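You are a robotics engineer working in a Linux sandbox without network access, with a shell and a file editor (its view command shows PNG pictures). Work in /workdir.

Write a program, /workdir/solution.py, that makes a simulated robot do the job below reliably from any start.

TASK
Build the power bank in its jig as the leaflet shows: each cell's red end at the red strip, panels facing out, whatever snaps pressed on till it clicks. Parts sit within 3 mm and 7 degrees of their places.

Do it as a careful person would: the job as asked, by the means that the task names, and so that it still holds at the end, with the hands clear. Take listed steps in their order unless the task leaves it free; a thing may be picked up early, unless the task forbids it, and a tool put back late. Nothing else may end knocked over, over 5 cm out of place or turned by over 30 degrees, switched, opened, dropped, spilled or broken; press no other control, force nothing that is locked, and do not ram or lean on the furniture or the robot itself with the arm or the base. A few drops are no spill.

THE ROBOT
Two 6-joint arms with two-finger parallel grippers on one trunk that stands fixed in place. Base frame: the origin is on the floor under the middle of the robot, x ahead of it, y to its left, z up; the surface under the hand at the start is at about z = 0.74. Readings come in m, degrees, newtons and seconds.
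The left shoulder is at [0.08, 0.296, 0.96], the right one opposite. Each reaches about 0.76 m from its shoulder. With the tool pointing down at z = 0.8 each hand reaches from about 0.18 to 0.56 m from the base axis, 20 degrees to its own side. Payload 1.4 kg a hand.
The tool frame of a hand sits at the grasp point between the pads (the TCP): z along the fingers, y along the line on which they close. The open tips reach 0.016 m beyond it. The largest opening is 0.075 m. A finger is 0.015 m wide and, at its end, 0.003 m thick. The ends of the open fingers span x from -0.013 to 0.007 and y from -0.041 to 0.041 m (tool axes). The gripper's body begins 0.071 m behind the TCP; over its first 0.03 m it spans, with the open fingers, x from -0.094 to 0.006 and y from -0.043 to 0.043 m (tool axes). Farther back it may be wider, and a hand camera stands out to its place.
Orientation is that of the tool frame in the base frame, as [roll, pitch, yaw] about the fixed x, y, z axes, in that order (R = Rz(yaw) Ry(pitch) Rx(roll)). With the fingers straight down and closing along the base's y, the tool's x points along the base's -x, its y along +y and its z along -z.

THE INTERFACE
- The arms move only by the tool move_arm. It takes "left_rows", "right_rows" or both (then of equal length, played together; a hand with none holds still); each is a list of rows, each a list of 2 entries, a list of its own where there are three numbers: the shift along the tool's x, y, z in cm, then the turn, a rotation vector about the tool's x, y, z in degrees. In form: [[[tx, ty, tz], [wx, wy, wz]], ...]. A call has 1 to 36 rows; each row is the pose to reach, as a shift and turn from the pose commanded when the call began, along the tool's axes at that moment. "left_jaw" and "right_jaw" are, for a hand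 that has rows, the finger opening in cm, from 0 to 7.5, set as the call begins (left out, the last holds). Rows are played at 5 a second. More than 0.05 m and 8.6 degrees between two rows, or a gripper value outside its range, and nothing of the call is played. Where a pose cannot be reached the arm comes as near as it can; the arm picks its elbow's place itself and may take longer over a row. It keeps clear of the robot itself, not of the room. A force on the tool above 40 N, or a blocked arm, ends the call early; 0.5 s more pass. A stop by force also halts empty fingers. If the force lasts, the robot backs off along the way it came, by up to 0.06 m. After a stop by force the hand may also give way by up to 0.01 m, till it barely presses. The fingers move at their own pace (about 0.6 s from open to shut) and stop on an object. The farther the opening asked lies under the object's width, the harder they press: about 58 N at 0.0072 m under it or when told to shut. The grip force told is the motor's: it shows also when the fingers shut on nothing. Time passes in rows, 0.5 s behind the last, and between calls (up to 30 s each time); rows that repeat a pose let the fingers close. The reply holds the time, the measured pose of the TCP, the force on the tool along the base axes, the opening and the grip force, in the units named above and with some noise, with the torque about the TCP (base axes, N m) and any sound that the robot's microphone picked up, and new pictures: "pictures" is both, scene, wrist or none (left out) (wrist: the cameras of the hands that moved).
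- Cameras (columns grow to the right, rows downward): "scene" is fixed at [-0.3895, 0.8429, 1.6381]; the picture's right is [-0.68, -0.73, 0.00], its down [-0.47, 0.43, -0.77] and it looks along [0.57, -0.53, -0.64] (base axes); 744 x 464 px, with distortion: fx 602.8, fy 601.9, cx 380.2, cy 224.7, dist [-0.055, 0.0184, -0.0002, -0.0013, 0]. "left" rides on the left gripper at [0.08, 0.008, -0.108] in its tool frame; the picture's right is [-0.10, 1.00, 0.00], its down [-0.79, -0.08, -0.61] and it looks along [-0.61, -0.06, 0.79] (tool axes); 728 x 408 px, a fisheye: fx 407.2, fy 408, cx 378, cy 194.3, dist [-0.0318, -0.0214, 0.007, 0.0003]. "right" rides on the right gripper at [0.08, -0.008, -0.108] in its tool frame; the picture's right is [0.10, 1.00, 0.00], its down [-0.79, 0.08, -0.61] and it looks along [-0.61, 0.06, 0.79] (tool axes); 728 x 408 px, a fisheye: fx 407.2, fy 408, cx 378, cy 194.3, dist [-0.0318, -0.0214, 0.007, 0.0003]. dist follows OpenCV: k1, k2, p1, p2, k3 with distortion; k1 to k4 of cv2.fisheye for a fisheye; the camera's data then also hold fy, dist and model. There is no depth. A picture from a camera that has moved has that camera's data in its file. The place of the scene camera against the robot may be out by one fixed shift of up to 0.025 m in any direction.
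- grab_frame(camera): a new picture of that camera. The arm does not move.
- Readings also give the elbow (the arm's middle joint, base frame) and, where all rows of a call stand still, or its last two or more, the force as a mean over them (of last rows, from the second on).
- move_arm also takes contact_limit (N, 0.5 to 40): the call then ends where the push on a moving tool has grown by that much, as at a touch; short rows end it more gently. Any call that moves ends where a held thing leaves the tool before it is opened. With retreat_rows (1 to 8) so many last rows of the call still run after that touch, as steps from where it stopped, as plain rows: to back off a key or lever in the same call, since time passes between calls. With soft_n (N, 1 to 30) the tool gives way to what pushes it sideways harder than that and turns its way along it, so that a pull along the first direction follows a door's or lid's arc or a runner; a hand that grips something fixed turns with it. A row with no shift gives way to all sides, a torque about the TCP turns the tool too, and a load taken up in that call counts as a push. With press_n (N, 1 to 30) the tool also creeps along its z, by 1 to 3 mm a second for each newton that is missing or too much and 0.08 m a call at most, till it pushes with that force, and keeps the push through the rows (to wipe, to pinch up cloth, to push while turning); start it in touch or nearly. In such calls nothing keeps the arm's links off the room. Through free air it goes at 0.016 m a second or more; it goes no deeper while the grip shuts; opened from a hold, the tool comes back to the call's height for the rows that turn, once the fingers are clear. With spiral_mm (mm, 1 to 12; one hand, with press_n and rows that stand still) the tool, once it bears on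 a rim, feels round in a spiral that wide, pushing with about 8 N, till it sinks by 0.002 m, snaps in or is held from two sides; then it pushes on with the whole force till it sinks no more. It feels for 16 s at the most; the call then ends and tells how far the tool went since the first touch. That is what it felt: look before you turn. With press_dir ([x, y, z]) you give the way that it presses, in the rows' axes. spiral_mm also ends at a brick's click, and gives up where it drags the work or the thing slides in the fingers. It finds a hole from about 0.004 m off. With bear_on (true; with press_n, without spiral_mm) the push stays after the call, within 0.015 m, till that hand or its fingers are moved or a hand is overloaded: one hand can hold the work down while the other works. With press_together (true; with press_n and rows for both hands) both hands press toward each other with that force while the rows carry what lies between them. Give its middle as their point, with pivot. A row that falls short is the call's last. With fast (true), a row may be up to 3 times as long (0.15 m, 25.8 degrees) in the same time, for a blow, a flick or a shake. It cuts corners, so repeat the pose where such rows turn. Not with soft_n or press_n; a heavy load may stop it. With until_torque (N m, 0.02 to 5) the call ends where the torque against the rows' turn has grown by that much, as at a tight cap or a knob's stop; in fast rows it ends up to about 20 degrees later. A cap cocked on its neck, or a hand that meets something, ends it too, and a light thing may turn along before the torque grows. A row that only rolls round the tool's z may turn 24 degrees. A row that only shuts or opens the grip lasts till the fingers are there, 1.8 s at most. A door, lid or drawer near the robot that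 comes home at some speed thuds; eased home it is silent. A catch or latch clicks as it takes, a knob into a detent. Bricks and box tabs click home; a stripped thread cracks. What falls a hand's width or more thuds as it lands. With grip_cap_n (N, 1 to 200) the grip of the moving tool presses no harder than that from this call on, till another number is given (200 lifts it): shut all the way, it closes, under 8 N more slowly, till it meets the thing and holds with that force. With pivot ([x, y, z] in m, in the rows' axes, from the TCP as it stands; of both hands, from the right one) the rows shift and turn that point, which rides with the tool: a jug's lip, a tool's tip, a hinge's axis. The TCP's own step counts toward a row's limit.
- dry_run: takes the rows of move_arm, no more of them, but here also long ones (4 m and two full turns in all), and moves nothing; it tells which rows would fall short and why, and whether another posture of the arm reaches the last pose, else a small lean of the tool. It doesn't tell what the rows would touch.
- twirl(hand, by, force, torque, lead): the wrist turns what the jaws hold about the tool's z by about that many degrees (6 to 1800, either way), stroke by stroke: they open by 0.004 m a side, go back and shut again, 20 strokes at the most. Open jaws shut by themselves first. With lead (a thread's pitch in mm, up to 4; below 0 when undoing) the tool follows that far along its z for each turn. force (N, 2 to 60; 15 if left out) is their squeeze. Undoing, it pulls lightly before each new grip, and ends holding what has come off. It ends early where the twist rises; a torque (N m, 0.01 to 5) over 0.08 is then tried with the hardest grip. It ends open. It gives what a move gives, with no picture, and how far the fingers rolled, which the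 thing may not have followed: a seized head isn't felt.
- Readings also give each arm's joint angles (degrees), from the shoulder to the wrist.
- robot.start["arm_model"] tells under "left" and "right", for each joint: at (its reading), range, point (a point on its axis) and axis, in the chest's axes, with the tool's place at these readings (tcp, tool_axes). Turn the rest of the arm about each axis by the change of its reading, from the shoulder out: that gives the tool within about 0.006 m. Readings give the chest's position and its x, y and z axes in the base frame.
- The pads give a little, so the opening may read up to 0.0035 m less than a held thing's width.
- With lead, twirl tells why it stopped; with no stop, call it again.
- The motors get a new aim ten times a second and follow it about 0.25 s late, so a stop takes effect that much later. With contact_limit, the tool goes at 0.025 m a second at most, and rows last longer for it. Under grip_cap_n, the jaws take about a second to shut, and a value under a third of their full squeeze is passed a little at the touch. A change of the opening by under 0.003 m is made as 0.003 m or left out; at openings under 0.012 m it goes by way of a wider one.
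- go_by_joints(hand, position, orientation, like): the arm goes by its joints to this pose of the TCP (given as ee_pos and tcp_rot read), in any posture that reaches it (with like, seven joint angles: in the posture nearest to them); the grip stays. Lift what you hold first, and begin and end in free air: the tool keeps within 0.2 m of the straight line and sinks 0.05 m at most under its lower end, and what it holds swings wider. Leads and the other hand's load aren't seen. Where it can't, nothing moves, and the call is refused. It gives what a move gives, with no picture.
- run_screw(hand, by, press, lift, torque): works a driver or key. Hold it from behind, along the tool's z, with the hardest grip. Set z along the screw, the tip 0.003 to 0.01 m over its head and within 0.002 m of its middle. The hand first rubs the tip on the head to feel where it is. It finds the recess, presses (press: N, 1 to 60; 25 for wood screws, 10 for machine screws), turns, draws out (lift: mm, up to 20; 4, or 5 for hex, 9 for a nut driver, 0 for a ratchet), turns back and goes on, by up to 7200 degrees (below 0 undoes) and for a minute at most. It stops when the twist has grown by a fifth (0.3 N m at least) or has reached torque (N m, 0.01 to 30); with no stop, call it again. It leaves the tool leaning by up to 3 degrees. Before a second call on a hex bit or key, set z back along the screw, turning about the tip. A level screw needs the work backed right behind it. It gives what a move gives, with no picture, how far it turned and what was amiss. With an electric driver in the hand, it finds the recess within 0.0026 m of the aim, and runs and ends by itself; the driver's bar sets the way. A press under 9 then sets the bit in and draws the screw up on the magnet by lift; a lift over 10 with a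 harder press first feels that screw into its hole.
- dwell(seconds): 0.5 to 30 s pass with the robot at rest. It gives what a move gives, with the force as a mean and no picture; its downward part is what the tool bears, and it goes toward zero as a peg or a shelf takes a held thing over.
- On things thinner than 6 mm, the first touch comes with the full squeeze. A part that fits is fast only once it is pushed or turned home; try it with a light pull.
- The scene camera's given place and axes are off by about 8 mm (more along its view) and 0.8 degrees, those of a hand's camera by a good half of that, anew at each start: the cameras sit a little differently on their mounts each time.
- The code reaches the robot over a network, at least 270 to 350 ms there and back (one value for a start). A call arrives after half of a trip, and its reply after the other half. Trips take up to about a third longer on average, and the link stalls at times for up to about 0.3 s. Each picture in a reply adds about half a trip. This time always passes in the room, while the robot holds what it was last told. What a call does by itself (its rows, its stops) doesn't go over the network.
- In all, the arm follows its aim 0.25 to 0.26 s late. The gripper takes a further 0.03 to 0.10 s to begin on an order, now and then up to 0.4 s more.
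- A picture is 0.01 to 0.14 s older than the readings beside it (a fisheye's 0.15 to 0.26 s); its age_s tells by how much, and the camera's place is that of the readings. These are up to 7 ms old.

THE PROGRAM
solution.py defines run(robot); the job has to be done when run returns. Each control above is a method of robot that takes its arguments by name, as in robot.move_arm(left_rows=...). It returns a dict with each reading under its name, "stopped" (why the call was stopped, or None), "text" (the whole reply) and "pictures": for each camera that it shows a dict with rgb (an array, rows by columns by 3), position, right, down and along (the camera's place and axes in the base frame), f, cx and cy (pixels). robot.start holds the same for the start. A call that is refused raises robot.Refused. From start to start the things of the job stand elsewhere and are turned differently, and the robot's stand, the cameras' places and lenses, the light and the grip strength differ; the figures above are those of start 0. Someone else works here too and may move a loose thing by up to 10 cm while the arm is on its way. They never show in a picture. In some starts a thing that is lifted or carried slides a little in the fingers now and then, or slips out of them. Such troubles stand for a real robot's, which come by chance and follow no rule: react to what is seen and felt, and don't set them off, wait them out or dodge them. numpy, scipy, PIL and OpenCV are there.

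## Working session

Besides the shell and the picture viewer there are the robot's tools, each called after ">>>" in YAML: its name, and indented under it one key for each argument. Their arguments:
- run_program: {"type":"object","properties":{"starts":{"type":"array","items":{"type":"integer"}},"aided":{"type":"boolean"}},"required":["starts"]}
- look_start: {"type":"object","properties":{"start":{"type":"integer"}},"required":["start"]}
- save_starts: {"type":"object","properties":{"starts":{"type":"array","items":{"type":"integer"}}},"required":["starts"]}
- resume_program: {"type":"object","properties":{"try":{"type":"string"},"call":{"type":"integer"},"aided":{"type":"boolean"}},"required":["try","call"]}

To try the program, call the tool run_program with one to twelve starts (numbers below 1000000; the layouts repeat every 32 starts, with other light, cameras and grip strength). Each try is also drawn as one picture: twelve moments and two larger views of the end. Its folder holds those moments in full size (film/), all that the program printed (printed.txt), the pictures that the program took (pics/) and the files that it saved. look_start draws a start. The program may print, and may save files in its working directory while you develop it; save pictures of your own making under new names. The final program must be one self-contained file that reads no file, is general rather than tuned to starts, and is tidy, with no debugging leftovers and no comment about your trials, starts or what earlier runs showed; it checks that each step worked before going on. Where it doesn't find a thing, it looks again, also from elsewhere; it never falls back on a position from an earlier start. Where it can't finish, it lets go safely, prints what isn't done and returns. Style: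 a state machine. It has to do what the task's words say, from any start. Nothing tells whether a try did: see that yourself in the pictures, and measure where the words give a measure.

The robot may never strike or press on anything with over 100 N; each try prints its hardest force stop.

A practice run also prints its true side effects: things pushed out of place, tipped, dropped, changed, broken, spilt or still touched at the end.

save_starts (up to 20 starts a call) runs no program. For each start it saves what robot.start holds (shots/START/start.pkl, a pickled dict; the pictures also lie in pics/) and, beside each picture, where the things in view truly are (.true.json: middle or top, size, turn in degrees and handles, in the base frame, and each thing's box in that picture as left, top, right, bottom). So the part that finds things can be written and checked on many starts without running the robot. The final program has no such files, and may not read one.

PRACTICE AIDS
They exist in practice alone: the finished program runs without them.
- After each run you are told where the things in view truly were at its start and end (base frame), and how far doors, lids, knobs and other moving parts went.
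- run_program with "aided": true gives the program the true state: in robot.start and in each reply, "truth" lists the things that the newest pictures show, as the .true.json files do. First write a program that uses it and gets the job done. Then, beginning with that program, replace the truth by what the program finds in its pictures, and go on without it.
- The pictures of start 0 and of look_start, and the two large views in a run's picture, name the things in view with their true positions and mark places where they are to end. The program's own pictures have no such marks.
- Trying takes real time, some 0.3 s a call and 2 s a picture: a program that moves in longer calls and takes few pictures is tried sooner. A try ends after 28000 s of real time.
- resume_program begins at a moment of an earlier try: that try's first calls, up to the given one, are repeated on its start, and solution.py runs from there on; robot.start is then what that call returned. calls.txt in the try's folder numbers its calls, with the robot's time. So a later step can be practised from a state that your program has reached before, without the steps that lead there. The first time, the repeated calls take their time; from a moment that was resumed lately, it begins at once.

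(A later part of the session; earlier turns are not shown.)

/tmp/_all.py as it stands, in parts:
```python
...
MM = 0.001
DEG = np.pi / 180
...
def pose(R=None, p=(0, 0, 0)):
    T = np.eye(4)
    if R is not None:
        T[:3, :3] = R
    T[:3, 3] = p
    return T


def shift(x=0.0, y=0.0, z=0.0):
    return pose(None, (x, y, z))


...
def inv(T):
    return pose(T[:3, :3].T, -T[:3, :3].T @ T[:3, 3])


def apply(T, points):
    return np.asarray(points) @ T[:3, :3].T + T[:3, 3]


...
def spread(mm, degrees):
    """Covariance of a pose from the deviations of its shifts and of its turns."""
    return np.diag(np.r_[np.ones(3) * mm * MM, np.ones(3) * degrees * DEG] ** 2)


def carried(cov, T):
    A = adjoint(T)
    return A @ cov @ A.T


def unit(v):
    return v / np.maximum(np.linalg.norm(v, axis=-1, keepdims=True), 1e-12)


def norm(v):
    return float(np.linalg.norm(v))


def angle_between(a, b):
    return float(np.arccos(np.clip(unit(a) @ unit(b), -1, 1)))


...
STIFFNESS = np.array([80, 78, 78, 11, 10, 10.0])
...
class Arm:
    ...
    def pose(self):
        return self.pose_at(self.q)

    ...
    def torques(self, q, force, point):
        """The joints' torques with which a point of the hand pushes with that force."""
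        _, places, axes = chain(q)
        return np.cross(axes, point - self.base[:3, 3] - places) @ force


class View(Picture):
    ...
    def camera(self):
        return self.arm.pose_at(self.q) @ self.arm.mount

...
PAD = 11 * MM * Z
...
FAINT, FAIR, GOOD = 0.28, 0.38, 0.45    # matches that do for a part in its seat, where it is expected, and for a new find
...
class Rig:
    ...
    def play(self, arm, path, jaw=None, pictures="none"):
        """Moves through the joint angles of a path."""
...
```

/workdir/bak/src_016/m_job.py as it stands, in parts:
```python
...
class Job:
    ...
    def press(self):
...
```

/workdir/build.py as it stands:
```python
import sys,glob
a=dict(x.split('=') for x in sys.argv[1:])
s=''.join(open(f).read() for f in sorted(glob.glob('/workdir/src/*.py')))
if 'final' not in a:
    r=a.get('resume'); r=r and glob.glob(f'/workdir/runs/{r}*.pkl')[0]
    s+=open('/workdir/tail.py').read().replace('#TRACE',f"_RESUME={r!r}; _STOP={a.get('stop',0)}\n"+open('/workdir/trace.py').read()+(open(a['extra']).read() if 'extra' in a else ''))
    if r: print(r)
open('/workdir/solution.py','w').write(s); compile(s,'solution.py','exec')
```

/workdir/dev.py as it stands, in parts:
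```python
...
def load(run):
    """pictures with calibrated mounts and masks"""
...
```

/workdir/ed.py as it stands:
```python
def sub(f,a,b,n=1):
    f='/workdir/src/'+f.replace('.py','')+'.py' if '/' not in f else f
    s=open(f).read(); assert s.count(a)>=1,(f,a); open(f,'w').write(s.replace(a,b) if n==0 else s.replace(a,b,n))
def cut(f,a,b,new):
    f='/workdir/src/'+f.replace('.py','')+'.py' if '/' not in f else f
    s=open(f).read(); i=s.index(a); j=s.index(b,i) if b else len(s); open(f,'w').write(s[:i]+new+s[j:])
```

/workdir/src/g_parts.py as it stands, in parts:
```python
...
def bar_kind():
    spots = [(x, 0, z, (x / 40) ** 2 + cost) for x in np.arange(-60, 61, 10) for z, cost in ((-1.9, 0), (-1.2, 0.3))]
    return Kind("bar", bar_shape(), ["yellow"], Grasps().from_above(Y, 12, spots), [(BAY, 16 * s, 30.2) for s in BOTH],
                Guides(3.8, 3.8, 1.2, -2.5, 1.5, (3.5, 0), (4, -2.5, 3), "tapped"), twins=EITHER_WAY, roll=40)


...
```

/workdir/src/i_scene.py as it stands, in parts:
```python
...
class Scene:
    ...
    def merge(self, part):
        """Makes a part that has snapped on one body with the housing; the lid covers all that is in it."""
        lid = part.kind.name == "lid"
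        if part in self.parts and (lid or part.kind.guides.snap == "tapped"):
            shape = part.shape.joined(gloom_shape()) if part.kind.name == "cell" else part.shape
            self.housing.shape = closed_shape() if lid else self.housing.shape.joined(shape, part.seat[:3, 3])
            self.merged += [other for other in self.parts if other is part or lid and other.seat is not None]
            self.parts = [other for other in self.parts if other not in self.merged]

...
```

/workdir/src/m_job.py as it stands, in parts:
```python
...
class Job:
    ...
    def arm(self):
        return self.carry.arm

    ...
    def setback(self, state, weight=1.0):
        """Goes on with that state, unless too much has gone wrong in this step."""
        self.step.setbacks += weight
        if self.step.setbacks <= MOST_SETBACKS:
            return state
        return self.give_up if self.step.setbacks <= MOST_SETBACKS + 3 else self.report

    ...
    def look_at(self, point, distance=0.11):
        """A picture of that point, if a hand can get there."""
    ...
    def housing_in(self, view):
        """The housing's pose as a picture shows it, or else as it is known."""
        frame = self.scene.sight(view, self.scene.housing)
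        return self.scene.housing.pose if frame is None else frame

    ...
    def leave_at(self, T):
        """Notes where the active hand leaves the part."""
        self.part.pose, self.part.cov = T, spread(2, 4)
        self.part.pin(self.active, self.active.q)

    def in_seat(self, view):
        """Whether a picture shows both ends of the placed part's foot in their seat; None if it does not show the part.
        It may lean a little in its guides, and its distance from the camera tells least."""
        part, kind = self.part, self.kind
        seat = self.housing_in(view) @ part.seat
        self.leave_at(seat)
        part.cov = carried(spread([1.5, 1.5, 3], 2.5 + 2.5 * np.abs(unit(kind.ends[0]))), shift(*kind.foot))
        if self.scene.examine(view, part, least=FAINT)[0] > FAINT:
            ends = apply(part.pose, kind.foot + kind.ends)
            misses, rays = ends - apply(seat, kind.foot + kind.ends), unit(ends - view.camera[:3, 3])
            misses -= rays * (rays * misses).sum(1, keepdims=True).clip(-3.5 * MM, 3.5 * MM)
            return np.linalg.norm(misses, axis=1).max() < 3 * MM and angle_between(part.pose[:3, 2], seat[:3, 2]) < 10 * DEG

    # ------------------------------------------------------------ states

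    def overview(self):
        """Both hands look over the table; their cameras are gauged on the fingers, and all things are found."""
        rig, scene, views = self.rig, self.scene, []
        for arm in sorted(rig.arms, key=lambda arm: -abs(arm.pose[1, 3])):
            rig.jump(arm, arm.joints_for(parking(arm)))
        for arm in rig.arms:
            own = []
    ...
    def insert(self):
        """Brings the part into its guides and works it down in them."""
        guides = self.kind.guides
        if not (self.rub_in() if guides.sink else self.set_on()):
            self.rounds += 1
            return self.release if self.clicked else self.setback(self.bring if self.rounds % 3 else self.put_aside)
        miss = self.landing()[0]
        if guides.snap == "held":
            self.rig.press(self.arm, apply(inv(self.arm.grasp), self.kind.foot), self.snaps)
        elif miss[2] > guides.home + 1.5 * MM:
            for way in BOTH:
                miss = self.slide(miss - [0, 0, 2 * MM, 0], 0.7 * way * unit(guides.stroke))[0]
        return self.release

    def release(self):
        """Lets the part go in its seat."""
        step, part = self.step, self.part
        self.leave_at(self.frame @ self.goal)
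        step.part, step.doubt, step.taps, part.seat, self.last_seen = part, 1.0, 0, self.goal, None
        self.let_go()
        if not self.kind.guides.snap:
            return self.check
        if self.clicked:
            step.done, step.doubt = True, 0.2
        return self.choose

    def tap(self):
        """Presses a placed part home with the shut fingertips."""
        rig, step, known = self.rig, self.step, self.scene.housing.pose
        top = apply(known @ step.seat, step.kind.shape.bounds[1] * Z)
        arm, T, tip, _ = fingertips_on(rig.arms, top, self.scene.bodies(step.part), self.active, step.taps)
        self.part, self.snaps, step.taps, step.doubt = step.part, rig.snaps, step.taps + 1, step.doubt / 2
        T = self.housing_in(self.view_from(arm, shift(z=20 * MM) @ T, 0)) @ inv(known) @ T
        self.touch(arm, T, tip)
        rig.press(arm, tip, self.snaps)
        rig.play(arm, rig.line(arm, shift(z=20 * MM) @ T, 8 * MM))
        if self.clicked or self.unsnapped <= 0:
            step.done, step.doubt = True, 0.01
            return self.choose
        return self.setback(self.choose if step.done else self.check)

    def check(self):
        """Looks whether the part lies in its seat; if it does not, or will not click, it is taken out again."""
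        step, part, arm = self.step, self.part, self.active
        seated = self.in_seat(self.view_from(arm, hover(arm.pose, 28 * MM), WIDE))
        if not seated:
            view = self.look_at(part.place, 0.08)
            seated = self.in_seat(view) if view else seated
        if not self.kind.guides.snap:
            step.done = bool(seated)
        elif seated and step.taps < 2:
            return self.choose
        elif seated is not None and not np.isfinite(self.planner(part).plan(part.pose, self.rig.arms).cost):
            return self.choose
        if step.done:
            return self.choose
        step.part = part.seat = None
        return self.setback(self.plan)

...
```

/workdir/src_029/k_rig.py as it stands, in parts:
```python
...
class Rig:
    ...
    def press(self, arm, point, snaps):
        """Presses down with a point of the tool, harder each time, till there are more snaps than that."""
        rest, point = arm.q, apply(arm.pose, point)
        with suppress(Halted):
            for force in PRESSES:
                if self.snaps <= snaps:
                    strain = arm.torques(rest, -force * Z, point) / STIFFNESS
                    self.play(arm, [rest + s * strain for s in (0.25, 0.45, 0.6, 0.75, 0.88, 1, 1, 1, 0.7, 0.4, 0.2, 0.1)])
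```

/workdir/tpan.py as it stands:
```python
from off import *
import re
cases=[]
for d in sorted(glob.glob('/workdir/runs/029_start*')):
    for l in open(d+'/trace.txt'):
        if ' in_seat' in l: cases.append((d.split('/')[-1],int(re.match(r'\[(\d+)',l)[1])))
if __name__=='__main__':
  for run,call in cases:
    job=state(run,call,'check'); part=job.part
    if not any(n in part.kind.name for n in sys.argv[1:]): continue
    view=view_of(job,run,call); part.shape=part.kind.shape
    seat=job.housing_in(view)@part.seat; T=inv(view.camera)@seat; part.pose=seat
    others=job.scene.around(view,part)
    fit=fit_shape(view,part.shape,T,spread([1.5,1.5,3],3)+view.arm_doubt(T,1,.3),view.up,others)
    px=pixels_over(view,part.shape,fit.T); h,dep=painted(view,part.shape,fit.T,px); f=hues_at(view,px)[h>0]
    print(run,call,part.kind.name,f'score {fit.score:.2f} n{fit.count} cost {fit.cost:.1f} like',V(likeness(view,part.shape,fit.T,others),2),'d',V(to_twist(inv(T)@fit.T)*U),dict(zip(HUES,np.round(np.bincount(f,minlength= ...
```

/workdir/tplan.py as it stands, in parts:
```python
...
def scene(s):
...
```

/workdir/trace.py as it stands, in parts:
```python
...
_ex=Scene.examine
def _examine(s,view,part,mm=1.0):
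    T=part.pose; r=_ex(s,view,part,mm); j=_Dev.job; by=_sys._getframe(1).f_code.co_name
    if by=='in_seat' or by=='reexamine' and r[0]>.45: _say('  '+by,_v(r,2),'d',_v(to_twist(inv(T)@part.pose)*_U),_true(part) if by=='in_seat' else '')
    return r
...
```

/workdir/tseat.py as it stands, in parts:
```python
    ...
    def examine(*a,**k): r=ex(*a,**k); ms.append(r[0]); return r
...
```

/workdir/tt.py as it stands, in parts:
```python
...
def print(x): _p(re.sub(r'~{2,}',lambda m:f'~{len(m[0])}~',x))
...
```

```bash
cd /workdir && cat > e1.py <<'E'
from ed import *
cut('m_job','    def in_seat(self, view):','    # ------------------------------------------------------------ states','''    def in_seat(self, view):
        """Whether a picture shows both ends of the placed part in their seat; None if it does not show the part.
        It may lean a little in its guides, and its distance from the camera tells least."""
        part, kind = self.part, self.kind
        seat = self.housing_in(view) @ part.seat
        self.leave_at(seat)
        part.cov = carried(spread([1.5, 1.5, 3], 2.5 + 2.5 * unit(np.abs(kind.ends[0]))), shift(*kind.foot))
        if self.scene.examine(view, part, least=FAINT)[0] > FAINT:
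            ends = apply(part.pose, kind.ends)
            misses, rays = ends - apply(seat, kind.ends), unit(ends - view.camera[:3, 3])
            misses -= rays * (rays * misses).sum(1, keepdims=True).clip(-3.5 * MM, 3.5 * MM)
            return np.linalg.norm(misses, axis=1).max() < 3 * MM and angle_between(part.pose[:3, 2], seat[:3, 2]) < 10 * DEG

''')
sub('m_job','''        if not seated:
            view = self.look_at(part.place, 0.08)
            seated = self.in_seat(view) if view else seated
''','''        for side in () if seated else (0.04, -0.03):
            view = self.look_at(apply(self.scene.housing.pose @ step.seat, side * unit(step.seat[:3, 3] * [1, 1, 0])), 0.08)
            seated = self.in_seat(view) if view else seated
            if seated:
                break
''')
sub('m_job','''            self.rig.press(self.arm, apply(inv(self.arm.grasp), self.kind.foot), self.snaps)
''','''            self.rig.press(self.arm, PAD, self.snaps)
            self.rounds += 1
            if not self.clicked and self.rounds < 3:
                return self.setback(self.bring)
''')
sub('m_job','''            step.done, step.doubt = True, 0.2
''','''            step.done, step.doubt = True, 0.2 if self.kind.guides.snap == "held" else 1.0
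''')
sub('m_job','        rig.press(arm, tip, self.snaps)\n','        rig.press(arm, tip, self.snaps - (self.unsnapped <= 0))\n')
sub('k_rig','''                if self.snaps <= snaps:
                    strain = arm.torques(rest, -force * Z, point) / STIFFNESS
                    self.play(arm, [rest + s * strain for s in (0.25, 0.45, 0.6, 0.75, 0.88, 1, 1, 1, 0.7, 0.4, 0.2, 0.1)])''',
'''                strain = arm.torques(rest, -force * Z, point) / STIFFNESS
                self.play(arm, [rest + s * strain for s in (0.25, 0.45, 0.6, 0.75, 0.88, 1, 1, 1, 0.7, 0.4, 0.2, 0.1)])
                if self.snaps > snaps:
                    break''')
sub('g_parts','(3.5, 0), (4, -2.5, 3), "tapped")','(3.5, 0), (4, -2.5, 3), "held")')
sub('i_scene','''        """Makes a part that has snapped on one body with the housing; the lid covers all that is in it."""
        lid = part.kind.name == "lid"
        if part in self.parts and (lid or part.kind.guides.snap == "tapped"):''','''        """Makes a part that has snapped on the housing one body with it; the lid covers all that is in it."""
        lid = part.kind.name == "lid"
        if part in self.parts and part.kind.name != "display":''')
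E
python3 e1.py; python3 tseat.py panel strip | grep . | awk '{print $1,$2,$5,$6,$7,$9,$10}' | column -c 200; grep -n "bar" runs/029_start*/trace.txt | grep inspect | awk '{print $1,$4,$7,$8,$10,$11,$12}' | sed 's/runs.029_//;s/.trace.txt//' | column -c 200; sed -n '/def insert/,/def release/p' src/m_job.py
```

```text
    def insert(self):
        """Brings the part into its guides and works it down in them."""
        guides = self.kind.guides
        if not (self.rub_in() if guides.sink else self.set_on()):
            self.rounds += 1
            return self.release if self.clicked else self.setback(self.bring if self.rounds % 3 else self.put_aside)
        miss = self.landing()[0]
        if guides.snap == "held":
            self.rig.press(self.arm, PAD, self.snaps)
            self.rounds += 1
            if not self.clicked and self.rounds < 3:
                return self.setback(self.bring)
        elif miss[2] > guides.home + 1.5 * MM:
            for way in BOTH:
                miss = self.slide(miss - [0, 0, 2 * MM, 0], 0.7 * way * unit(guides.stroke))[0]
        return self.release

    def release(self):bash: column: command not found
bash: column: command not found
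```

```bash
cd /workdir && python3 tseat.py panel strip | grep . | awk '{printf "%s %s %s %s %s; ", substr($1,1,2),$5,$6,$9,$10}'; echo; grep -n "inspect bar" runs/029_start*/trace.txt | awk '{printf "%s %s %s %s %s; ", $1,$4,$7,$8,$10}' | sed 's/runs.029_//g;s/.trace.txt:[0-9]*:\[[0-9]*\]//g'; ls runs/029_start14/st | tail -12
```

```text
bl 0.68 Y 1.2 1.1; bl 0.33 Y 1.1 1.1; bl 0.57 Y 1.2 1.1; bl 0.63 Y 0.8 0.8; bl 0.00 - 0.0 0.0; bl 0.71 Y 0.7 0.7; bl 0.67 Y 1.4 1.4; bl 0.44 Y 0.9 1.6; bl 0.66 Y 0.2 0.5; bl 0.53 Y 0.9 2.0; bl 0.61 Y 0.4 0.6; bl 0.48 Y 1.3 1.3; bl 0.68 Y 1.4 1.3; bl 0.61 Y 1.1 1.2; bl 0.60 Y 1.1 0.8; bl 0.66 Y 0.6 0.5; la 0.78 Y 2.9 2.5; la 0.77 Y 2.5 2.3; la 0.77 Y 2.1 1.7; la 0.81 Y 1.1 0.9; la 0.81 Y 0.8 0.8; la 0.81 Y 1.8 1.8; la 0.74 Y 1.1 0.9; la 0.79 Y 0.5 1.0; la 0.79 Y 2.3 2.0; la 0.78 Y 2.1 2.2; la 0.78 Y 0.8 0.3; la 0.82 Y 0.9 0.7; la 0.78 Y 1.3 0.9; la 0.81 Y 1.5 1.3; po 0.40 Y 2.2 2.8; po 0.35 Y 1.5 3.0; po 0.53 Y 0.7 1.4; po 0.51 Y 1.3 0.8; po 0.45 Y 1.0 1.3; po 0.40 Y 2.1 2.5; po 0.44 Y 1.1 1.2; po 0.46 Y 2.8 3.2; po 0.52 Y 0.4 1.1; po 0.48 Y 1.1 1.2; po 0.45 Y 1.3 1.4; po 0.48 Y 1.0 1.2; po 0.52 Y 0.7 1.7; re 0.73 Y 0.8 0.7; re 0.60 Y 0.6 0.7; re 0.71 Y 0.4 0.5; re 0.71 Y 0.2 0.6; re 0.72 Y 0.6 0.5; re 0.63 Y 0.8 0.1; re 0.66 Y 0.6 0.1; re 0.65 Y 1.1 0.9; re 0.52 n 3.2 0.6; re 0.61 Y 0.6 0.7; re 0.61 Y 0.2 0.5; re 0.56 Y 0.7 1.3; re 0.70 Y 0.3 0.6; 
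start14 right r0 p7 11; start14 right r0 p14 13; start15 right r0 p14 13; start15 right r5 p21 24; start16 right r0 p0 0; start16 right r0 p7 1; start18 right r0 p0 0; start18 right r0 p7 1; start19 right r0 p0 0; start19 right r-5 p7 -1; start25 right r0 p0 0; start25 right r0 p7 1; start30 right r0 p14 -23; start30 right r0 p21 -14; start31 right r0 p28 -25; start31 right r0 p35 36; start4 right r0 p7 11; start4 right r0 p14 13; start8 right r-5 p21 4; start8 right r-16 p20 -24; start9 right r0 p28 -25; start9 right r0 p35 36; 0494_insert.pkl
0498_release.pkl
0501_choose.pkl
0501_inspect.pkl
0501_plan.pkl
0507_take.pkl
0518_bring.pkl
0523_insert.pkl
0526_release.pkl
0529_choose.pkl
0529_finish.pkl
0530_report.pkl
```

```bash
cd /workdir && ls runs/029_start9/st | grep -E "039|043" | tr '\n' ' '; cat > ex/s3.py <<'E'
_ONLY=[11,12,13,14,15]
def _setup(job):
    job.steps=[s for i,s in enumerate(job.steps) if i in _ONLY]; job.step=job.steps[0]
MOST_SETBACKS=5
E
python3 build.py extra=ex/s3.py
```

```text
0043_insert.pkl 0391_choose.pkl 0391_inspect.pkl 0391_plan.pkl 0393_take.pkl 0431_take.pkl 
```

>>> run_program:
  starts: [9,14,31,11]
  aided: true

```text
start 9: the program crashed; ended at 120 s after 53 calls; force stops 0; side effects: none; picture: runs/030_start9/film.png
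truly, at the start (base frame, m): black contact strip middle [0.668, 0.361, 0.757], turned -93.0 degrees; red contact strip middle [0.714, 0.359, 0.757], turned -93.0 degrees; white lamp panel middle [0.464, -0.121, 0.76], turned -96.0 degrees; orange port panel middle [0.46, -0.171, 0.76], turned -96.0 degrees; green circuit board middle [0.453, -0.235, 0.761], turned -96.0 degrees; green cell middle [0.393, 0.461, 0.749], turned -160.0 degrees; green cell middle [0.618, 0.425, 0.76], turned -29.0 degrees; green cell middle [0.294, 0.346, 0.749], turned -171.0 degrees; green cell middle [0.593, 0.341, 0.758], turned -93.0 degrees; green cell middle [0.522, 0.303, 0.753], turned 73.0 degrees; green cell middle [0.4, 0.222, 0.749], turned -96.0 degrees; charge display middle [0.396, -0.428, 0.747], turned 147.0 degrees; yellow cell bar middle [0.527, -0.248, 0.758], turned -96.0 degrees; yellow cell bar middle [0.575, -0.252, 0.758], turned -96.0 degrees; power bank lid middle [0.678, 0.078, 0.762], turned 105.0 degrees; red lamp button middle [0.658, -0.164, 0.745], turned 139.0 degrees
truly, at the end (base frame, m): black contact strip middle [0.668, 0.361, 0.757], turned -93.0 degrees; red contact strip middle [0.714, 0.359, 0.757], turned -93.0 degrees; white lamp panel middle [0.464, -0.121, 0.76], turned -96.0 degrees; orange port panel middle [0.522, -0.063, 0.761], turned -90.0 degrees; green circuit board middle [0.453, -0.235, 0.761], turned -96.0 degrees; green cell middle [0.393, 0.461, 0.749], turned -160.0 degrees; green cell middle [0.618, 0.425, 0.76], turned -29.0 degrees; green cell middle [0.294, 0.346, 0.749], turned -171.0 degrees; green cell middle [0.593, 0.341, 0.758], turned -93.0 degrees; green cell middle [0.522, 0.303, 0.753], turned 73.0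 degrees; green cell middle [0.4, 0.222, 0.749], turned -96.0 degrees; charge display middle [0.396, -0.428, 0.747], turned 147.0 degrees; yellow cell bar middle [0.527, -0.248, 0.758], turned -96.0 degrees; yellow cell bar middle [0.575, -0.252, 0.758], turned -96.0 degrees; power bank lid middle [0.678, 0.078, 0.762], turned 105.0 degrees; red lamp button middle [0.658, -0.164, 0.745], turned 139.0 degrees
Traceback (most recent call last):
  File "solution.py", line 2638, in run
    _Dev.job=job; _setup(job); job.run(state)
                               ~~~~~~~^^^^^^^
  File "solution.py", line 2010, in run
    state = state()
  File "solution.py", line 2581, in new
    _dump(self,name); t=_time.process_time(); r=old(self); _report(self,name,r,_time.process_time()-t); return r
                                                ~~~^^^^^^
  File "solution.py", line 2463, in check
    seated = self.in_seat(self.view_from(arm, hover(arm.pose, 28 * MM), WIDE))
  File "solution.py", line 2233, in in_seat
    if self.scene.examine(view, part, least=FAINT)[0] > FAINT:
       ~~~~~~~~~~~~~~~~~~^^^^^^^^^^^^^^^^^^^^^^^^^
TypeError: _examine() got an unexpected keyword argument 'least'

start 14: the program crashed; ended at 112 s after 47 calls; force stops 0; side effects: none; picture: runs/030_start14/film.png
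truly, at the start (base frame, m): black contact strip middle [0.531, 0.4, 0.757], turned -73.0 degrees; red contact strip middle [0.574, 0.414, 0.757], turned -73.0 degrees; white lamp panel middle [0.374, -0.196, 0.76], turned -85.0 degrees; orange port panel middle [0.379, -0.246, 0.76], turned -85.0 degrees; green circuit board middle [0.385, -0.31, 0.761], turned -85.0 degrees; green cell middle [0.47, 0.593, 0.749], turned -124.0 degrees; green cell middle [0.438, 0.447, 0.758], turned -73.0 degrees; green cell middle [0.412, 0.386, 0.757], turned 127.0 degrees; green cell middle [0.198, 0.209, 0.749], turned -148.0 degrees; green cell middle [0.482, 0.309, 0.758], turned -73.0 degrees; green cell middle [0.263, 0.118, 0.749], turned -80.0 degrees; charge display middle [0.58, -0.071, 0.747], turned -70.0 degrees; yellow cell bar middle [0.46, -0.308, 0.758], turned -85.0 degrees; yellow cell bar middle [0.508, -0.304, 0.758], turned -85.0 degrees; power bank lid middle [0.6, 0.092, 0.762], turned -109.0 degrees; red lamp button middle [0.331, -0.032, 0.745], turned -91.0 degrees
truly, at the end (base frame, m): black contact strip middle [0.531, 0.4, 0.757], turned -73.0 degrees; red contact strip middle [0.574, 0.414, 0.757], turned -73.0 degrees; white lamp panel middle [0.374, -0.196, 0.76], turned -85.0 degrees; orange port panel middle [0.423, -0.063, 0.761], turned -90.0 degrees; green circuit board middle [0.385, -0.31, 0.761], turned -85.0 degrees; green cell middle [0.47, 0.593, 0.749], turned -124.0 degrees; green cell middle [0.438, 0.447, 0.758], turned -73.0 degrees; green cell middle [0.412, 0.386, 0.757], turned 127.0 degrees; green cell middle [0.198, 0.209, 0.749], turned -148.0 degrees; green cell middle [0.482, 0.309, 0.758], turned -73.0 degrees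; green cell middle [0.263, 0.118, 0.749], turned -80.0 degrees; charge display middle [0.58, -0.071, 0.747], turned -70.0 degrees; yellow cell bar middle [0.46, -0.308, 0.758], turned -85.0 degrees; yellow cell bar middle [0.508, -0.304, 0.758], turned -85.0 degrees; power bank lid middle [0.6, 0.092, 0.762], turned -109.0 degrees; red lamp button middle [0.331, -0.032, 0.745], turned -91.0 degrees
Traceback (most recent call last):
  File "solution.py", line 2638, in run
    _Dev.job=job; _setup(job); job.run(state)
                               ~~~~~~~^^^^^^^
  File "solution.py", line 2010, in run
    state = state()
  File "solution.py", line 2581, in new
    _dump(self,name); t=_time.process_time(); r=old(self); _report(self,name,r,_time.process_time()-t); return r
                                                ~~~^^^^^^
  File "solution.py", line 2463, in check
    seated = self.in_seat(self.view_from(arm, hover(arm.pose, 28 * MM), WIDE))
  File "solution.py", line 2233, in in_seat
    if self.scene.examine(view, part, least=FAINT)[0] > FAINT:
       ~~~~~~~~~~~~~~~~~~^^^^^^^^^^^^^^^^^^^^^^^^^
TypeError: _examine() got an unexpected keyword argument 'least'

start 31: the program crashed; ended at 113 s after 48 calls; force stops 0; side effects: none; picture: runs/030_start31/film.png
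truly, at the start (base frame, m): black contact strip middle [0.594, 0.335, 0.757], turned -93.0 degrees; red contact strip middle [0.64, 0.333, 0.757], turned -93.0 degrees; white lamp panel middle [0.473, -0.139, 0.76], turned -102.0 degrees; orange port panel middle [0.463, -0.188, 0.76], turned -102.0 degrees; green circuit board middle [0.45, -0.252, 0.761], turned -102.0 degrees; green cell middle [0.613, 0.579, 0.749], turned 82.0 degrees; green cell middle [0.37, 0.466, 0.749], turned 144.0 degrees; green cell middle [0.514, 0.385, 0.757], turned 87.0 degrees; green cell middle [0.507, 0.341, 0.757], turned 110.0 degrees; green cell middle [0.533, 0.276, 0.761], turned 76.0 degrees; green cell middle [0.325, 0.24, 0.749], turned -144.0 degrees; charge display middle [0.664, -0.203, 0.747], turned 51.0 degrees; yellow cell bar middle [0.522, -0.272, 0.758], turned -102.0 degrees; yellow cell bar middle [0.569, -0.282, 0.758], turned -102.0 degrees; power bank lid middle [0.653, 0.035, 0.762], turned -87.0 degrees; red lamp button middle [0.46, -0.211, 0.753], turned 171.0 degrees
truly, at the end (base frame, m): black contact strip middle [0.594, 0.335, 0.757], turned -93.0 degrees; red contact strip middle [0.64, 0.333, 0.757], turned -93.0 degrees; white lamp panel middle [0.473, -0.139, 0.76], turned -102.0 degrees; orange port panel middle [0.523, -0.063, 0.761], turned -90.0 degrees; green circuit board middle [0.45, -0.252, 0.761], turned -102.0 degrees; green cell middle [0.613, 0.579, 0.749], turned 82.0 degrees; green cell middle [0.37, 0.466, 0.749], turned 144.0 degrees; green cell middle [0.514, 0.385, 0.757], turned 87.0 degrees; green cell middle [0.507, 0.341, 0.757], turned 110.0 degrees; green cell middle [0.533, 0.276, 0.761], turned 76.0 degrees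; green cell middle [0.325, 0.24, 0.749], turned -144.0 degrees; charge display middle [0.664, -0.203, 0.747], turned 51.0 degrees; yellow cell bar middle [0.522, -0.272, 0.758], turned -102.0 degrees; yellow cell bar middle [0.569, -0.282, 0.758], turned -102.0 degrees; power bank lid middle [0.653, 0.035, 0.762], turned -87.0 degrees; red lamp button middle [0.46, -0.211, 0.753], turned 171.0 degrees
Traceback (most recent call last):
  File "solution.py", line 2638, in run
    _Dev.job=job; _setup(job); job.run(state)
                               ~~~~~~~^^^^^^^
  File "solution.py", line 2010, in run
    state = state()
  File "solution.py", line 2581, in new
    _dump(self,name); t=_time.process_time(); r=old(self); _report(self,name,r,_time.process_time()-t); return r
                                                ~~~^^^^^^
  File "solution.py", line 2463, in check
    seated = self.in_seat(self.view_from(arm, hover(arm.pose, 28 * MM), WIDE))
  File "solution.py", line 2233, in in_seat
    if self.scene.examine(view, part, least=FAINT)[0] > FAINT:
       ~~~~~~~~~~~~~~~~~~^^^^^^^^^^^^^^^^^^^^^^^^^
TypeError: _examine() got an unexpected keyword argument 'least'

start 11: the program crashed; ended at 135 s after 58 calls; force stops 0; side effects: none; picture: runs/030_start11/film.png
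truly, at the start (base frame, m): black contact strip middle [0.596, 0.415, 0.757], turned -71.0 degrees; red contact strip middle [0.64, 0.43, 0.757], turned -71.0 degrees; white lamp panel middle [0.459, -0.1, 0.76], turned -90.0 degrees; orange port panel middle [0.459, -0.15, 0.76], turned -90.0 degrees; green circuit board middle [0.459, -0.215, 0.761], turned -90.0 degrees; green cell middle [0.525, 0.545, 0.756], turned 33.0 degrees; green cell middle [0.503, 0.46, 0.758], turned -71.0 degrees; green cell middle [0.296, 0.38, 0.749], turned 29.0 degrees; green cell middle [0.534, 0.369, 0.758], turned -71.0 degrees; green cell middle [0.549, 0.324, 0.758], turned -71.0 degrees; green cell middle [0.352, 0.19, 0.749], turned 13.0 degrees; charge display middle [0.339, -0.144, 0.747], turned 72.0 degrees; yellow cell bar middle [0.534, -0.22, 0.758], turned -90.0 degrees; yellow cell bar middle [0.582, -0.22, 0.758], turned -90.0 degrees; power bank lid middle [0.641, 0.078, 0.762], turned -103.0 degrees; red lamp button middle [0.713, -0.293, 0.745], turned 173.0 degrees
truly, at the end (base frame, m): black contact strip middle [0.596, 0.415, 0.757], turned -71.0 degrees; red contact strip middle [0.64, 0.43, 0.757], turned -71.0 degrees; white lamp panel middle [0.459, -0.1, 0.76], turned -90.0 degrees; orange port panel middle [0.473, -0.012, 0.761], turned -90.0 degrees; green circuit board middle [0.459, -0.215, 0.761], turned -90.0 degrees; green cell middle [0.525, 0.545, 0.756], turned 33.0 degrees; green cell middle [0.503, 0.46, 0.758], turned -71.0 degrees; green cell middle [0.296, 0.38, 0.749], turned 29.0 degrees; green cell middle [0.534, 0.369, 0.758], turned -71.0 degrees; green cell middle [0.549, 0.324, 0.758], turned -71.0 degrees; green cell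 middle [0.352, 0.19, 0.749], turned 13.0 degrees; charge display middle [0.339, -0.144, 0.747], turned 72.0 degrees; yellow cell bar middle [0.534, -0.22, 0.758], turned -90.0 degrees; yellow cell bar middle [0.582, -0.22, 0.758], turned -90.0 degrees; power bank lid middle [0.641, 0.078, 0.762], turned -103.0 degrees; red lamp button middle [0.713, -0.293, 0.745], turned 173.0 degrees
Traceback (most recent call last):
  File "solution.py", line 2638, in run
    _Dev.job=job; _setup(job); job.run(state)
                               ~~~~~~~^^^^^^^
  File "solution.py", line 2010, in run
    state = state()
  File "solution.py", line 2581, in new
    _dump(self,name); t=_time.process_time(); r=old(self); _report(self,name,r,_time.process_time()-t); return r
                                                ~~~^^^^^^
  File "solution.py", line 2463, in check
    seated = self.in_seat(self.view_from(arm, hover(arm.pose, 28 * MM), WIDE))
  File "solution.py", line 2233, in in_seat
    if self.scene.examine(view, part, least=FAINT)[0] > FAINT:
       ~~~~~~~~~~~~~~~~~~^^^^^^^^^^^^^^^^^^^^^^^^^
TypeError: _examine() got an unexpected keyword argument 'least'
```

```bash
cd /workdir && sed -i 's/^def _examine(s,view,part,mm=1.0):/def _examine(s,view,part,*a,**k):/; s/r=_ex(s,view,part,mm)/r=_ex(s,view,part,*a,**k)/' trace.py && python3 build.py extra=ex/s3.py; python3 -m pyflakes solution.py 2>/dev/null | head
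```

```text
(no output)
```

>>> run_program:
  starts: [9,14,31,11]
  aided: true

```text
start 9: the program ran to its end; ended at 484 s after 219 calls; force stops 0; side effects: none; picture: runs/031_start9/film.png
truly, at the start (base frame, m): black contact strip middle [0.668, 0.361, 0.757], turned -93.0 degrees; red contact strip middle [0.714, 0.359, 0.757], turned -93.0 degrees; white lamp panel middle [0.464, -0.121, 0.76], turned -96.0 degrees; orange port panel middle [0.46, -0.171, 0.76], turned -96.0 degrees; green circuit board middle [0.453, -0.235, 0.761], turned -96.0 degrees; green cell middle [0.393, 0.461, 0.749], turned -160.0 degrees; green cell middle [0.618, 0.425, 0.76], turned -29.0 degrees; green cell middle [0.294, 0.346, 0.749], turned -171.0 degrees; green cell middle [0.593, 0.341, 0.758], turned -93.0 degrees; green cell middle [0.522, 0.303, 0.753], turned 73.0 degrees; green cell middle [0.4, 0.222, 0.749], turned -96.0 degrees; charge display middle [0.396, -0.428, 0.747], turned 147.0 degrees; yellow cell bar middle [0.527, -0.248, 0.758], turned -96.0 degrees; yellow cell bar middle [0.575, -0.252, 0.758], turned -96.0 degrees; power bank lid middle [0.678, 0.078, 0.762], turned 105.0 degrees; red lamp button middle [0.658, -0.164, 0.745], turned 139.0 degrees
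truly, at the end (base frame, m): black contact strip middle [0.668, 0.361, 0.757], turned -93.0 degrees; red contact strip middle [0.714, 0.359, 0.757], turned -93.0 degrees; white lamp panel middle [0.464, -0.121, 0.76], turned -96.0 degrees; orange port panel middle [0.521, -0.064, 0.761], turned -91.0 degrees; green circuit board middle [0.453, -0.235, 0.761], turned -96.0 degrees; green cell middle [0.393, 0.461, 0.749], turned -160.0 degrees; green cell middle [0.618, 0.425, 0.76], turned -29.0 degrees; green cell middle [0.294, 0.346, 0.749], turned -171.0 degrees; green cell middle [0.593, 0.341, 0.758], turned -93.0 degrees; green cell middle [0.522, 0.303, 0.753], turned 73.0 degrees; green cell middle [0.4, 0.222, 0.749], turned -96.0 degrees; charge display middle [0.396, -0.428, 0.747], turned 147.0 degrees; power bank lid middle [0.521, 0.039, 0.782], turned -90.0 degrees; red lamp button middle [0.521, 0.117, 0.783], turned -165.0 degrees
The power bank is built.

start 14: the program ran to its end; ended at 356 s after 154 calls; force stops 0; side effects: none; picture: runs/031_start14/film.png
truly, at the start (base frame, m): black contact strip middle [0.531, 0.4, 0.757], turned -73.0 degrees; red contact strip middle [0.574, 0.414, 0.757], turned -73.0 degrees; white lamp panel middle [0.374, -0.196, 0.76], turned -85.0 degrees; orange port panel middle [0.379, -0.246, 0.76], turned -85.0 degrees; green circuit board middle [0.385, -0.31, 0.761], turned -85.0 degrees; green cell middle [0.47, 0.593, 0.749], turned -124.0 degrees; green cell middle [0.438, 0.447, 0.758], turned -73.0 degrees; green cell middle [0.412, 0.386, 0.757], turned 127.0 degrees; green cell middle [0.198, 0.209, 0.749], turned -148.0 degrees; green cell middle [0.482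, 0.309, 0.758], turned -73.0 degrees; green cell middle [0.263, 0.118, 0.749], turned -80.0 degrees; charge display middle [0.58, -0.071, 0.747], turned -70.0 degrees; yellow cell bar middle [0.46, -0.308, 0.758], turned -85.0 degrees; yellow cell bar middle [0.508, -0.304, 0.758], turned -85.0 degrees; power bank lid middle [0.6, 0.092, 0.762], turned -109.0 degrees; red lamp button middle [0.331, -0.032, 0.745], turned -91.0 degrees
truly, at the end (base frame, m): black contact strip middle [0.531, 0.4, 0.757], turned -73.0 degrees; red contact strip middle [0.574, 0.414, 0.757], turned -73.0 degrees; white lamp panel middle [0.374, -0.196, 0.76], turned -85.0 degrees; orange port panel middle [0.421, -0.063, 0.761], turned -90.0 degrees; green circuit board middle [0.385, -0.31, 0.761], turned -85.0 degrees; green cell middle [0.47, 0.593, 0.749], turned -124.0 degrees; green cell middle [0.438, 0.447, 0.758], turned -73.0 degrees; green cell middle [0.412, 0.386, 0.757], turned 127.0 degrees; green cell middle [0.198, 0.209, 0.749], turned -148.0 degrees; green cell middle [0.482, 0.309, 0.758], turned -73.0 degrees; green cell middle [0.263, 0.118, 0.749], turned -80.0 degrees; charge display middle [0.58, -0.071, 0.747], turned -70.0 degrees; power bank lid middle [0.421, 0.041, 0.782], turned -90.0 degrees; red lamp button middle [0.421, 0.119, 0.783], turned -162.0 degrees; kit board middle [0.439, -0.31, 0.748], turned -85.0 degrees; cell board middle [0.512, 0.394, 0.747], turned -73.0 degrees
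The power bank is built.

start 31: the program ran to its end; ended at 412 s after 181 calls; force stops 0; side effects: none; picture: runs/031_start31/film.png
truly, at the start (base frame, m): black contact strip middle [0.594, 0.335, 0.757], turned -93.0 degrees; red contact strip middle [0.64, 0.333, 0.757], turned -93.0 degrees; white lamp panel middle [0.473, -0.139, 0.76], turned -102.0 degrees; orange port panel middle [0.463, -0.188, 0.76], turned -102.0 degrees; green circuit board middle [0.45, -0.252, 0.761], turned -102.0 degrees; green cell middle [0.613, 0.579, 0.749], turned 82.0 degrees; green cell middle [0.37, 0.466, 0.749], turned 144.0 degrees; green cell middle [0.514, 0.385, 0.757], turned 87.0 degrees; green cell middle [0.507, 0.341, 0.757], turned 110.0 degrees; green cell middle [0.533, 0.276, 0.761], turned 76.0 degrees; green cell middle [0.325, 0.24, 0.749], turned -144.0 degrees; charge display middle [0.664, -0.203, 0.747], turned 51.0 degrees; yellow cell bar middle [0.522, -0.272, 0.758], turned -102.0 degrees; yellow cell bar middle [0.569, -0.282, 0.758], turned -102.0 degrees; power bank lid middle [0.653, 0.035, 0.762], turned -87.0 degrees; red lamp button middle [0.46, -0.211, 0.753], turned 171.0 degrees
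truly, at the end (base frame, m): black contact strip middle [0.594, 0.335, 0.757], turned -93.0 degrees; red contact strip middle [0.64, 0.333, 0.757], turned -93.0 degrees; white lamp panel middle [0.473, -0.139, 0.76], turned -102.0 degrees; orange port panel middle [0.521, -0.064, 0.761], turned -90.0 degrees; green circuit board middle [0.45, -0.252, 0.761], turned -102.0 degrees; green cell middle [0.613, 0.579, 0.749], turned 82.0 degrees; green cell middle [0.37, 0.466, 0.749], turned 144.0 degrees; green cell middle [0.514, 0.385, 0.757], turned 87.0 degrees; green cell middle [0.507, 0.341, 0.757], turned 110.0 degrees; green cell middle [0.533, 0.276, 0.761], turned 76.0 degrees; green cell middle [0.325, 0.24, 0.749], turned -144.0 degrees; charge display middle [0.664, -0.203, 0.747], turned 51.0 degrees; power bank lid middle [0.522, 0.039, 0.782], turned -90.0 degrees; red lamp button middle [0.523, 0.117, 0.783], turned 176.0 degrees; kit board middle [0.501, -0.268, 0.748], turned -102.0 degrees
The power bank is built.

start 11: the program ran to its end; ended at 477 s after 210 calls; force stops 0; side effects: none; picture: runs/031_start11/film.png
truly, at the start (base frame, m): black contact strip middle [0.596, 0.415, 0.757], turned -71.0 degrees; red contact strip middle [0.64, 0.43, 0.757], turned -71.0 degrees; white lamp panel middle [0.459, -0.1, 0.76], turned -90.0 degrees; orange port panel middle [0.459, -0.15, 0.76], turned -90.0 degrees; green circuit board middle [0.459, -0.215, 0.761], turned -90.0 degrees; green cell middle [0.525, 0.545, 0.756], turned 33.0 degrees; green cell middle [0.503, 0.46, 0.758], turned -71.0 degrees; green cell middle [0.296, 0.38, 0.749], turned 29.0 degrees; green cell middle [0.534, 0.369, 0.758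], turned -71.0 degrees; green cell middle [0.549, 0.324, 0.758], turned -71.0 degrees; green cell middle [0.352, 0.19, 0.749], turned 13.0 degrees; charge display middle [0.339, -0.144, 0.747], turned 72.0 degrees; yellow cell bar middle [0.534, -0.22, 0.758], turned -90.0 degrees; yellow cell bar middle [0.582, -0.22, 0.758], turned -90.0 degrees; power bank lid middle [0.641, 0.078, 0.762], turned -103.0 degrees; red lamp button middle [0.713, -0.293, 0.745], turned 173.0 degrees
truly, at the end (base frame, m): black contact strip middle [0.596, 0.415, 0.757], turned -71.0 degrees; red contact strip middle [0.64, 0.43, 0.757], turned -71.0 degrees; white lamp panel middle [0.459, -0.1, 0.76], turned -90.0 degrees; orange port panel middle [0.471, -0.014, 0.761], turned -90.0 degrees; green circuit board middle [0.459, -0.215, 0.761], turned -90.0 degrees; green cell middle [0.525, 0.545, 0.756], turned 33.0 degrees; green cell middle [0.503, 0.46, 0.758], turned -71.0 degrees; green cell middle [0.296, 0.38, 0.749], turned 29.0 degrees; green cell middle [0.534, 0.369, 0.758], turned -71.0 degrees; green cell middle [0.549, 0.324, 0.758], turned -71.0 degrees; green cell middle [0.352, 0.19, 0.749], turned 13.0 degrees; charge display middle [0.339, -0.144, 0.747], turned 72.0 degrees; power bank lid middle [0.471, 0.089, 0.782], turned -91.0 degrees; red lamp button middle [0.472, 0.167, 0.783], turned -162.0 degrees; cell board middle [0.577, 0.409, 0.747], turned -71.0 degrees
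The power bank is built.
```

```bash
cd /workdir; python3 tt.py 031 | cut -c1-330
```

```text
== 031_start11
[25] overview 469.7 90.0 740.0 trays 2 missing [] 40s
[27]port_pa r c0.3 r0 p14: 0.2,0.6,10.8/10.6 ~2~1.6,1.0,1.7/1.0 IN see0.48[-0.1 -1.3 1.1] done t=118
[53]bar r c1.5 r0 p28: -1.8,3.3,3.1/2.7 ~6~0.6,0.1,0.1/-0.6 IN s SNAP done t=173
[81]bar r c2.6 r-5 p35: -1.1,4.7,3.4/2.5 ~3~-2.2,2.6,1.1/1.5 IN [101] !! stopped in row 9 (right hand): the arm was blocked; the commanded pose is now the measured one
[101] ** HALTED stopped in row 9 (right hand): the arm was blocked; the commanded pose is now the measured one
nosnap(r,p36) | -2.1,4.3,3.9/3.7 ~6~1.9,2.1,1.1/0.3 IN s SNAP done t=251
[123]lid l c2.1 r25 p6: [133] ** take -> put_aside setbacks 0.5 true 614 84 795 y-104 t1 
[133] ** put_aside -> put_down setbacks 0.5 true 614 84 795 y-104 t1 
[141]lid l c1.3 r0 p-14: m? m? -0.8,0.9,-1.5/0.5 ~1.2,-0.9,-2.3/-0.4 IN s SNAP done t=354
[169]button r c5.5 r0 p42: 3.8,2.3,5.9 ~13~-1.4,-3.4,2.9/2.9 IN open t=444
s SNAP button 
== 031_start14
[24] overview 417.2 40.1 740.0 trays 2 missing ['display'] 41s
[26]port_pa r c0.0 r0 p0: -1.0,0.1,8.8/9.3 ~2~1.1,2.1,0.8/0.7 IN see0.47[0.1 -1.4 2.6] done t=111
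[49]bar r c0.2 r0 p7: -1.4,3.5,3.2/2.3 ~4~1.7,2.0,0.3/-0.6 IN s SNAP done t=161
[72]bar r c0.5 r0 p14: -1.0,4.1,2.6/2.3 ~5~-2.2,1.6,0.6/0.8 IN s SNAP done t=215
[98]lid l c1.1 r15 p7: m? m? -0.3,0.7,-0.9/-1.3 ~0.1,0.7,-0.8/-1.3 IN s SNAP done t=269
[125]button l c0.6 r0 p0: 3.8,1.3,3.5 ~5~1.7,-2.9,0.8/0.8 IN open t=337
s SNAP button 
== 031_start31
[24] overview 518.3 39.8 740.0 trays 2 missing ['display'] 44s
[26]port_pa r c0.3 r0 p14: -0.4,2.0,10.6/10.9 ~2~1.9,0.1,0.9/0.5 IN see0.55[-0.4 -0.4 0.5] done t=110
[48]bar r c1.5 r0 p28: -1.0,4.8,3.4/2.6 ~6~1.3,0.6,0.9/0.0 IN s SNAP done t=161
[74]bar r c3.1 r-1 p35: -0.2,3.6,3.1/3.0 ~6~2.1,1.4,-0.2/0.2 IN s SNAP done t=211
[101]lid l c3.6 r-25 p-19: [111] ** take -> put_aside setbacks 0.5 true 632 39 793 y-86 t1 
[111] ** put_aside -> put_down setbacks 0.5 true 632 39 793 y-86 t1 
[118]lid l c2.6 r0 p-7: m? m? 1.1,1.5,1.3/1.4 ~0.9,1.5,1.3/0.4 IN s SNAP done t=297
[145]button r c2.9 r0 p35: 2.6,0.9,4.8 ~8~0.8,0.6,1.2/1.2 IN open t=383
s SNAP button 
== 031_start9
[24] overview 520.2 39.4 740.0 trays 2 missing [] 41s
[26]port_pa r c0.3 r0 p14: -1.4,0.5,10.7/10.8 ~2~1.3,-0.2,2.8/2.1 IN see0.56[0.3 -0.7 0.6] done t=114
[51]bar r c1.7 r0 p28: 0.3,2.9,0.4/0.3 ~20~2.4,0.8,-0.3/-0.2 OUT | -0.6,5.2,3.5/3.4 ~3~-0.8,1.9,0.2/1.5 IN s SNAP done t=229
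[110]bar r c3.3 r0 p35: -0.1,3.3,3.4/2.9 ~3~0.7,2.1,-0.3/0.7 IN s SNAP done t=276
[138]lid l c6.3 D r20 p33: [158]lid l c0.6 r0 p14: m? m? 0.8,1.9,0.2/-0.7 ~0.8,1.3,-0.1/-1.1 IN s SNAP done t=391
[183]button r c3.1 r0 p35: 2.7,0.4,4.7 ~5~1.5,-2.0,1.2/1.2 IN open t=453
s SNAP button 
```

```bash
cd /workdir && python3 - <<'E'
import pickle,glob,numpy as np
for d in sorted(glob.glob('/workdir/runs/0*_start*')):
    try: L=pickle.load(open(d+'/log.pkl','rb'))
    except Exception: continue
    for i,(n,k,r) in enumerate(L):
        if r.get('stopped') and 'left the tool' in r['stopped']:
            h='left' if 'left hand' in r['stopped'] else 'right'
            j=max(m for m in range(i) if L[m][1].get(h+'_jaw')==0)
            p0=np.array(L[j][2][h+'_ee_pos']); p=np.array(r[h+'_ee_pos'])
            print(d[-11:],i,h,'pick',p0.round(3),'at',p.round(3),'dist',round(np.linalg.norm(p-p0),3),'dt',round(r['t']-L[j][2]['t'],1),'row',r['stopped'][15:18],'of',len(k.get(h+'_rows',[])),'t',round(r['t']),'grips',sum(1 for m in range(i) if L[m][1].get('left_jaw')==0 or L[m][1].get('right_jaw')==0), L[j][2][h+'_width'])
E
```

```text
Traceback (most recent call last):
  File "<stdin>", line 5, in <module>
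ValueError: too many values to unpack (expected 3)
```

```bash
cd /workdir && cat > tslip.py <<'E'
import pickle,glob,numpy as np
for d in sorted(glob.glob('/workdir/runs/0*_start*')):
    try: L=pickle.load(open(d+'/log.pkl','rb'))
    except Exception: continue
    if not L or len(L[0])!=3: continue
    for i,(n,k,r) in enumerate(L):
        if r.get('stopped') and 'left the tool' in r['stopped']:
            h='left' if 'left hand' in r['stopped'] else 'right'
            J=[m for m in range(i) if L[m][1].get(h+'_jaw')==0]
            if not J: continue
            j=max(J)
            p0=np.array(L[j][2][h+'_ee_pos']); p=np.array(r[h+'_ee_pos'])
            print(d[-11:],i,h,'pick',p0.round(3),'at',p.round(3),'dist',round(np.linalg.norm(p-p0),3),'dt',round(r['t']-L[j][2]['t'],1),'row',r['stopped'][15:18],'of',len(k.get(h+'_rows',[])),'t',round(r['t']),'grips',sum(1 for m in range(i) if L[m][1].get('left_jaw')==0 or L[m][1].get('right_jaw')==0), L[j][2][h+'_width'])
E
python3 tslip.py
```

```text
021_start11 199 left pick [0.539 0.371 0.773] at [0.538 0.248 0.822] dist 0.133 dt 5.6 row 6 ( of 16 t 515 grips 13 0.0166
021_start14 168 left pick [0.409 0.387 0.765] at [0.409 0.387 0.807] dist 0.041 dt 3.3 row 10  of 10 t 445 grips 13 0.0169
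021_start19 106 left pick [0.49  0.261 0.768] at [0.47  0.103 0.822] dist 0.168 dt 6.0 row 7 ( of 15 t 290 grips 12 0.0169
/021_start4 195 left pick [0.367 0.352 0.767] at [0.37  0.353 0.78 ] dist 0.013 dt 1.3 row 4 ( of 10 t 536 grips 18 0.015
/021_start4 239 left pick [0.369 0.357 0.768] at [0.371 0.357 0.781] dist 0.013 dt 1.5 row 4 ( of 10 t 640 grips 23 0.0154
/021_start4 250 left pick [0.373 0.348 0.766] at [0.374 0.348 0.777] dist 0.01 dt 1.2 row 3 ( of 10 t 666 grips 24 0.015
/021_start5 99 left pick [0.443 0.412 0.768] at [0.463 0.177 0.825] dist 0.242 dt 6.3 row 9 ( of 17 t 269 grips 11 0.0169
029_start11 188 left pick [0.56  0.577 0.772] at [0.554 0.574 0.813] dist 0.041 dt 2.9 row 8 ( of 8 t 407 grips 12 0.0166
029_start11 251 right pick [0.353 0.184 0.765] at [0.349 0.18  0.806] dist 0.041 dt 3.0 row 9 ( of 9 t 530 grips 15 0.0169
029_start31 113 left pick [0.517 0.384 0.768] at [0.518 0.384 0.789] dist 0.021 dt 2.9 row 8 ( of 9 t 249 grips 10 0.0169
/029_start8 114 left pick [0.35  0.3   0.759] at [0.35  0.299 0.801] dist 0.042 dt 3.1 row 1 ( of 1 t 252 grips 10 0.0168
/029_start8 127 left pick [0.348 0.307 0.758] at [0.349 0.307 0.778] dist 0.019 dt 2.5 row 7 ( of 8 t 275 grips 11 0.0168
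```

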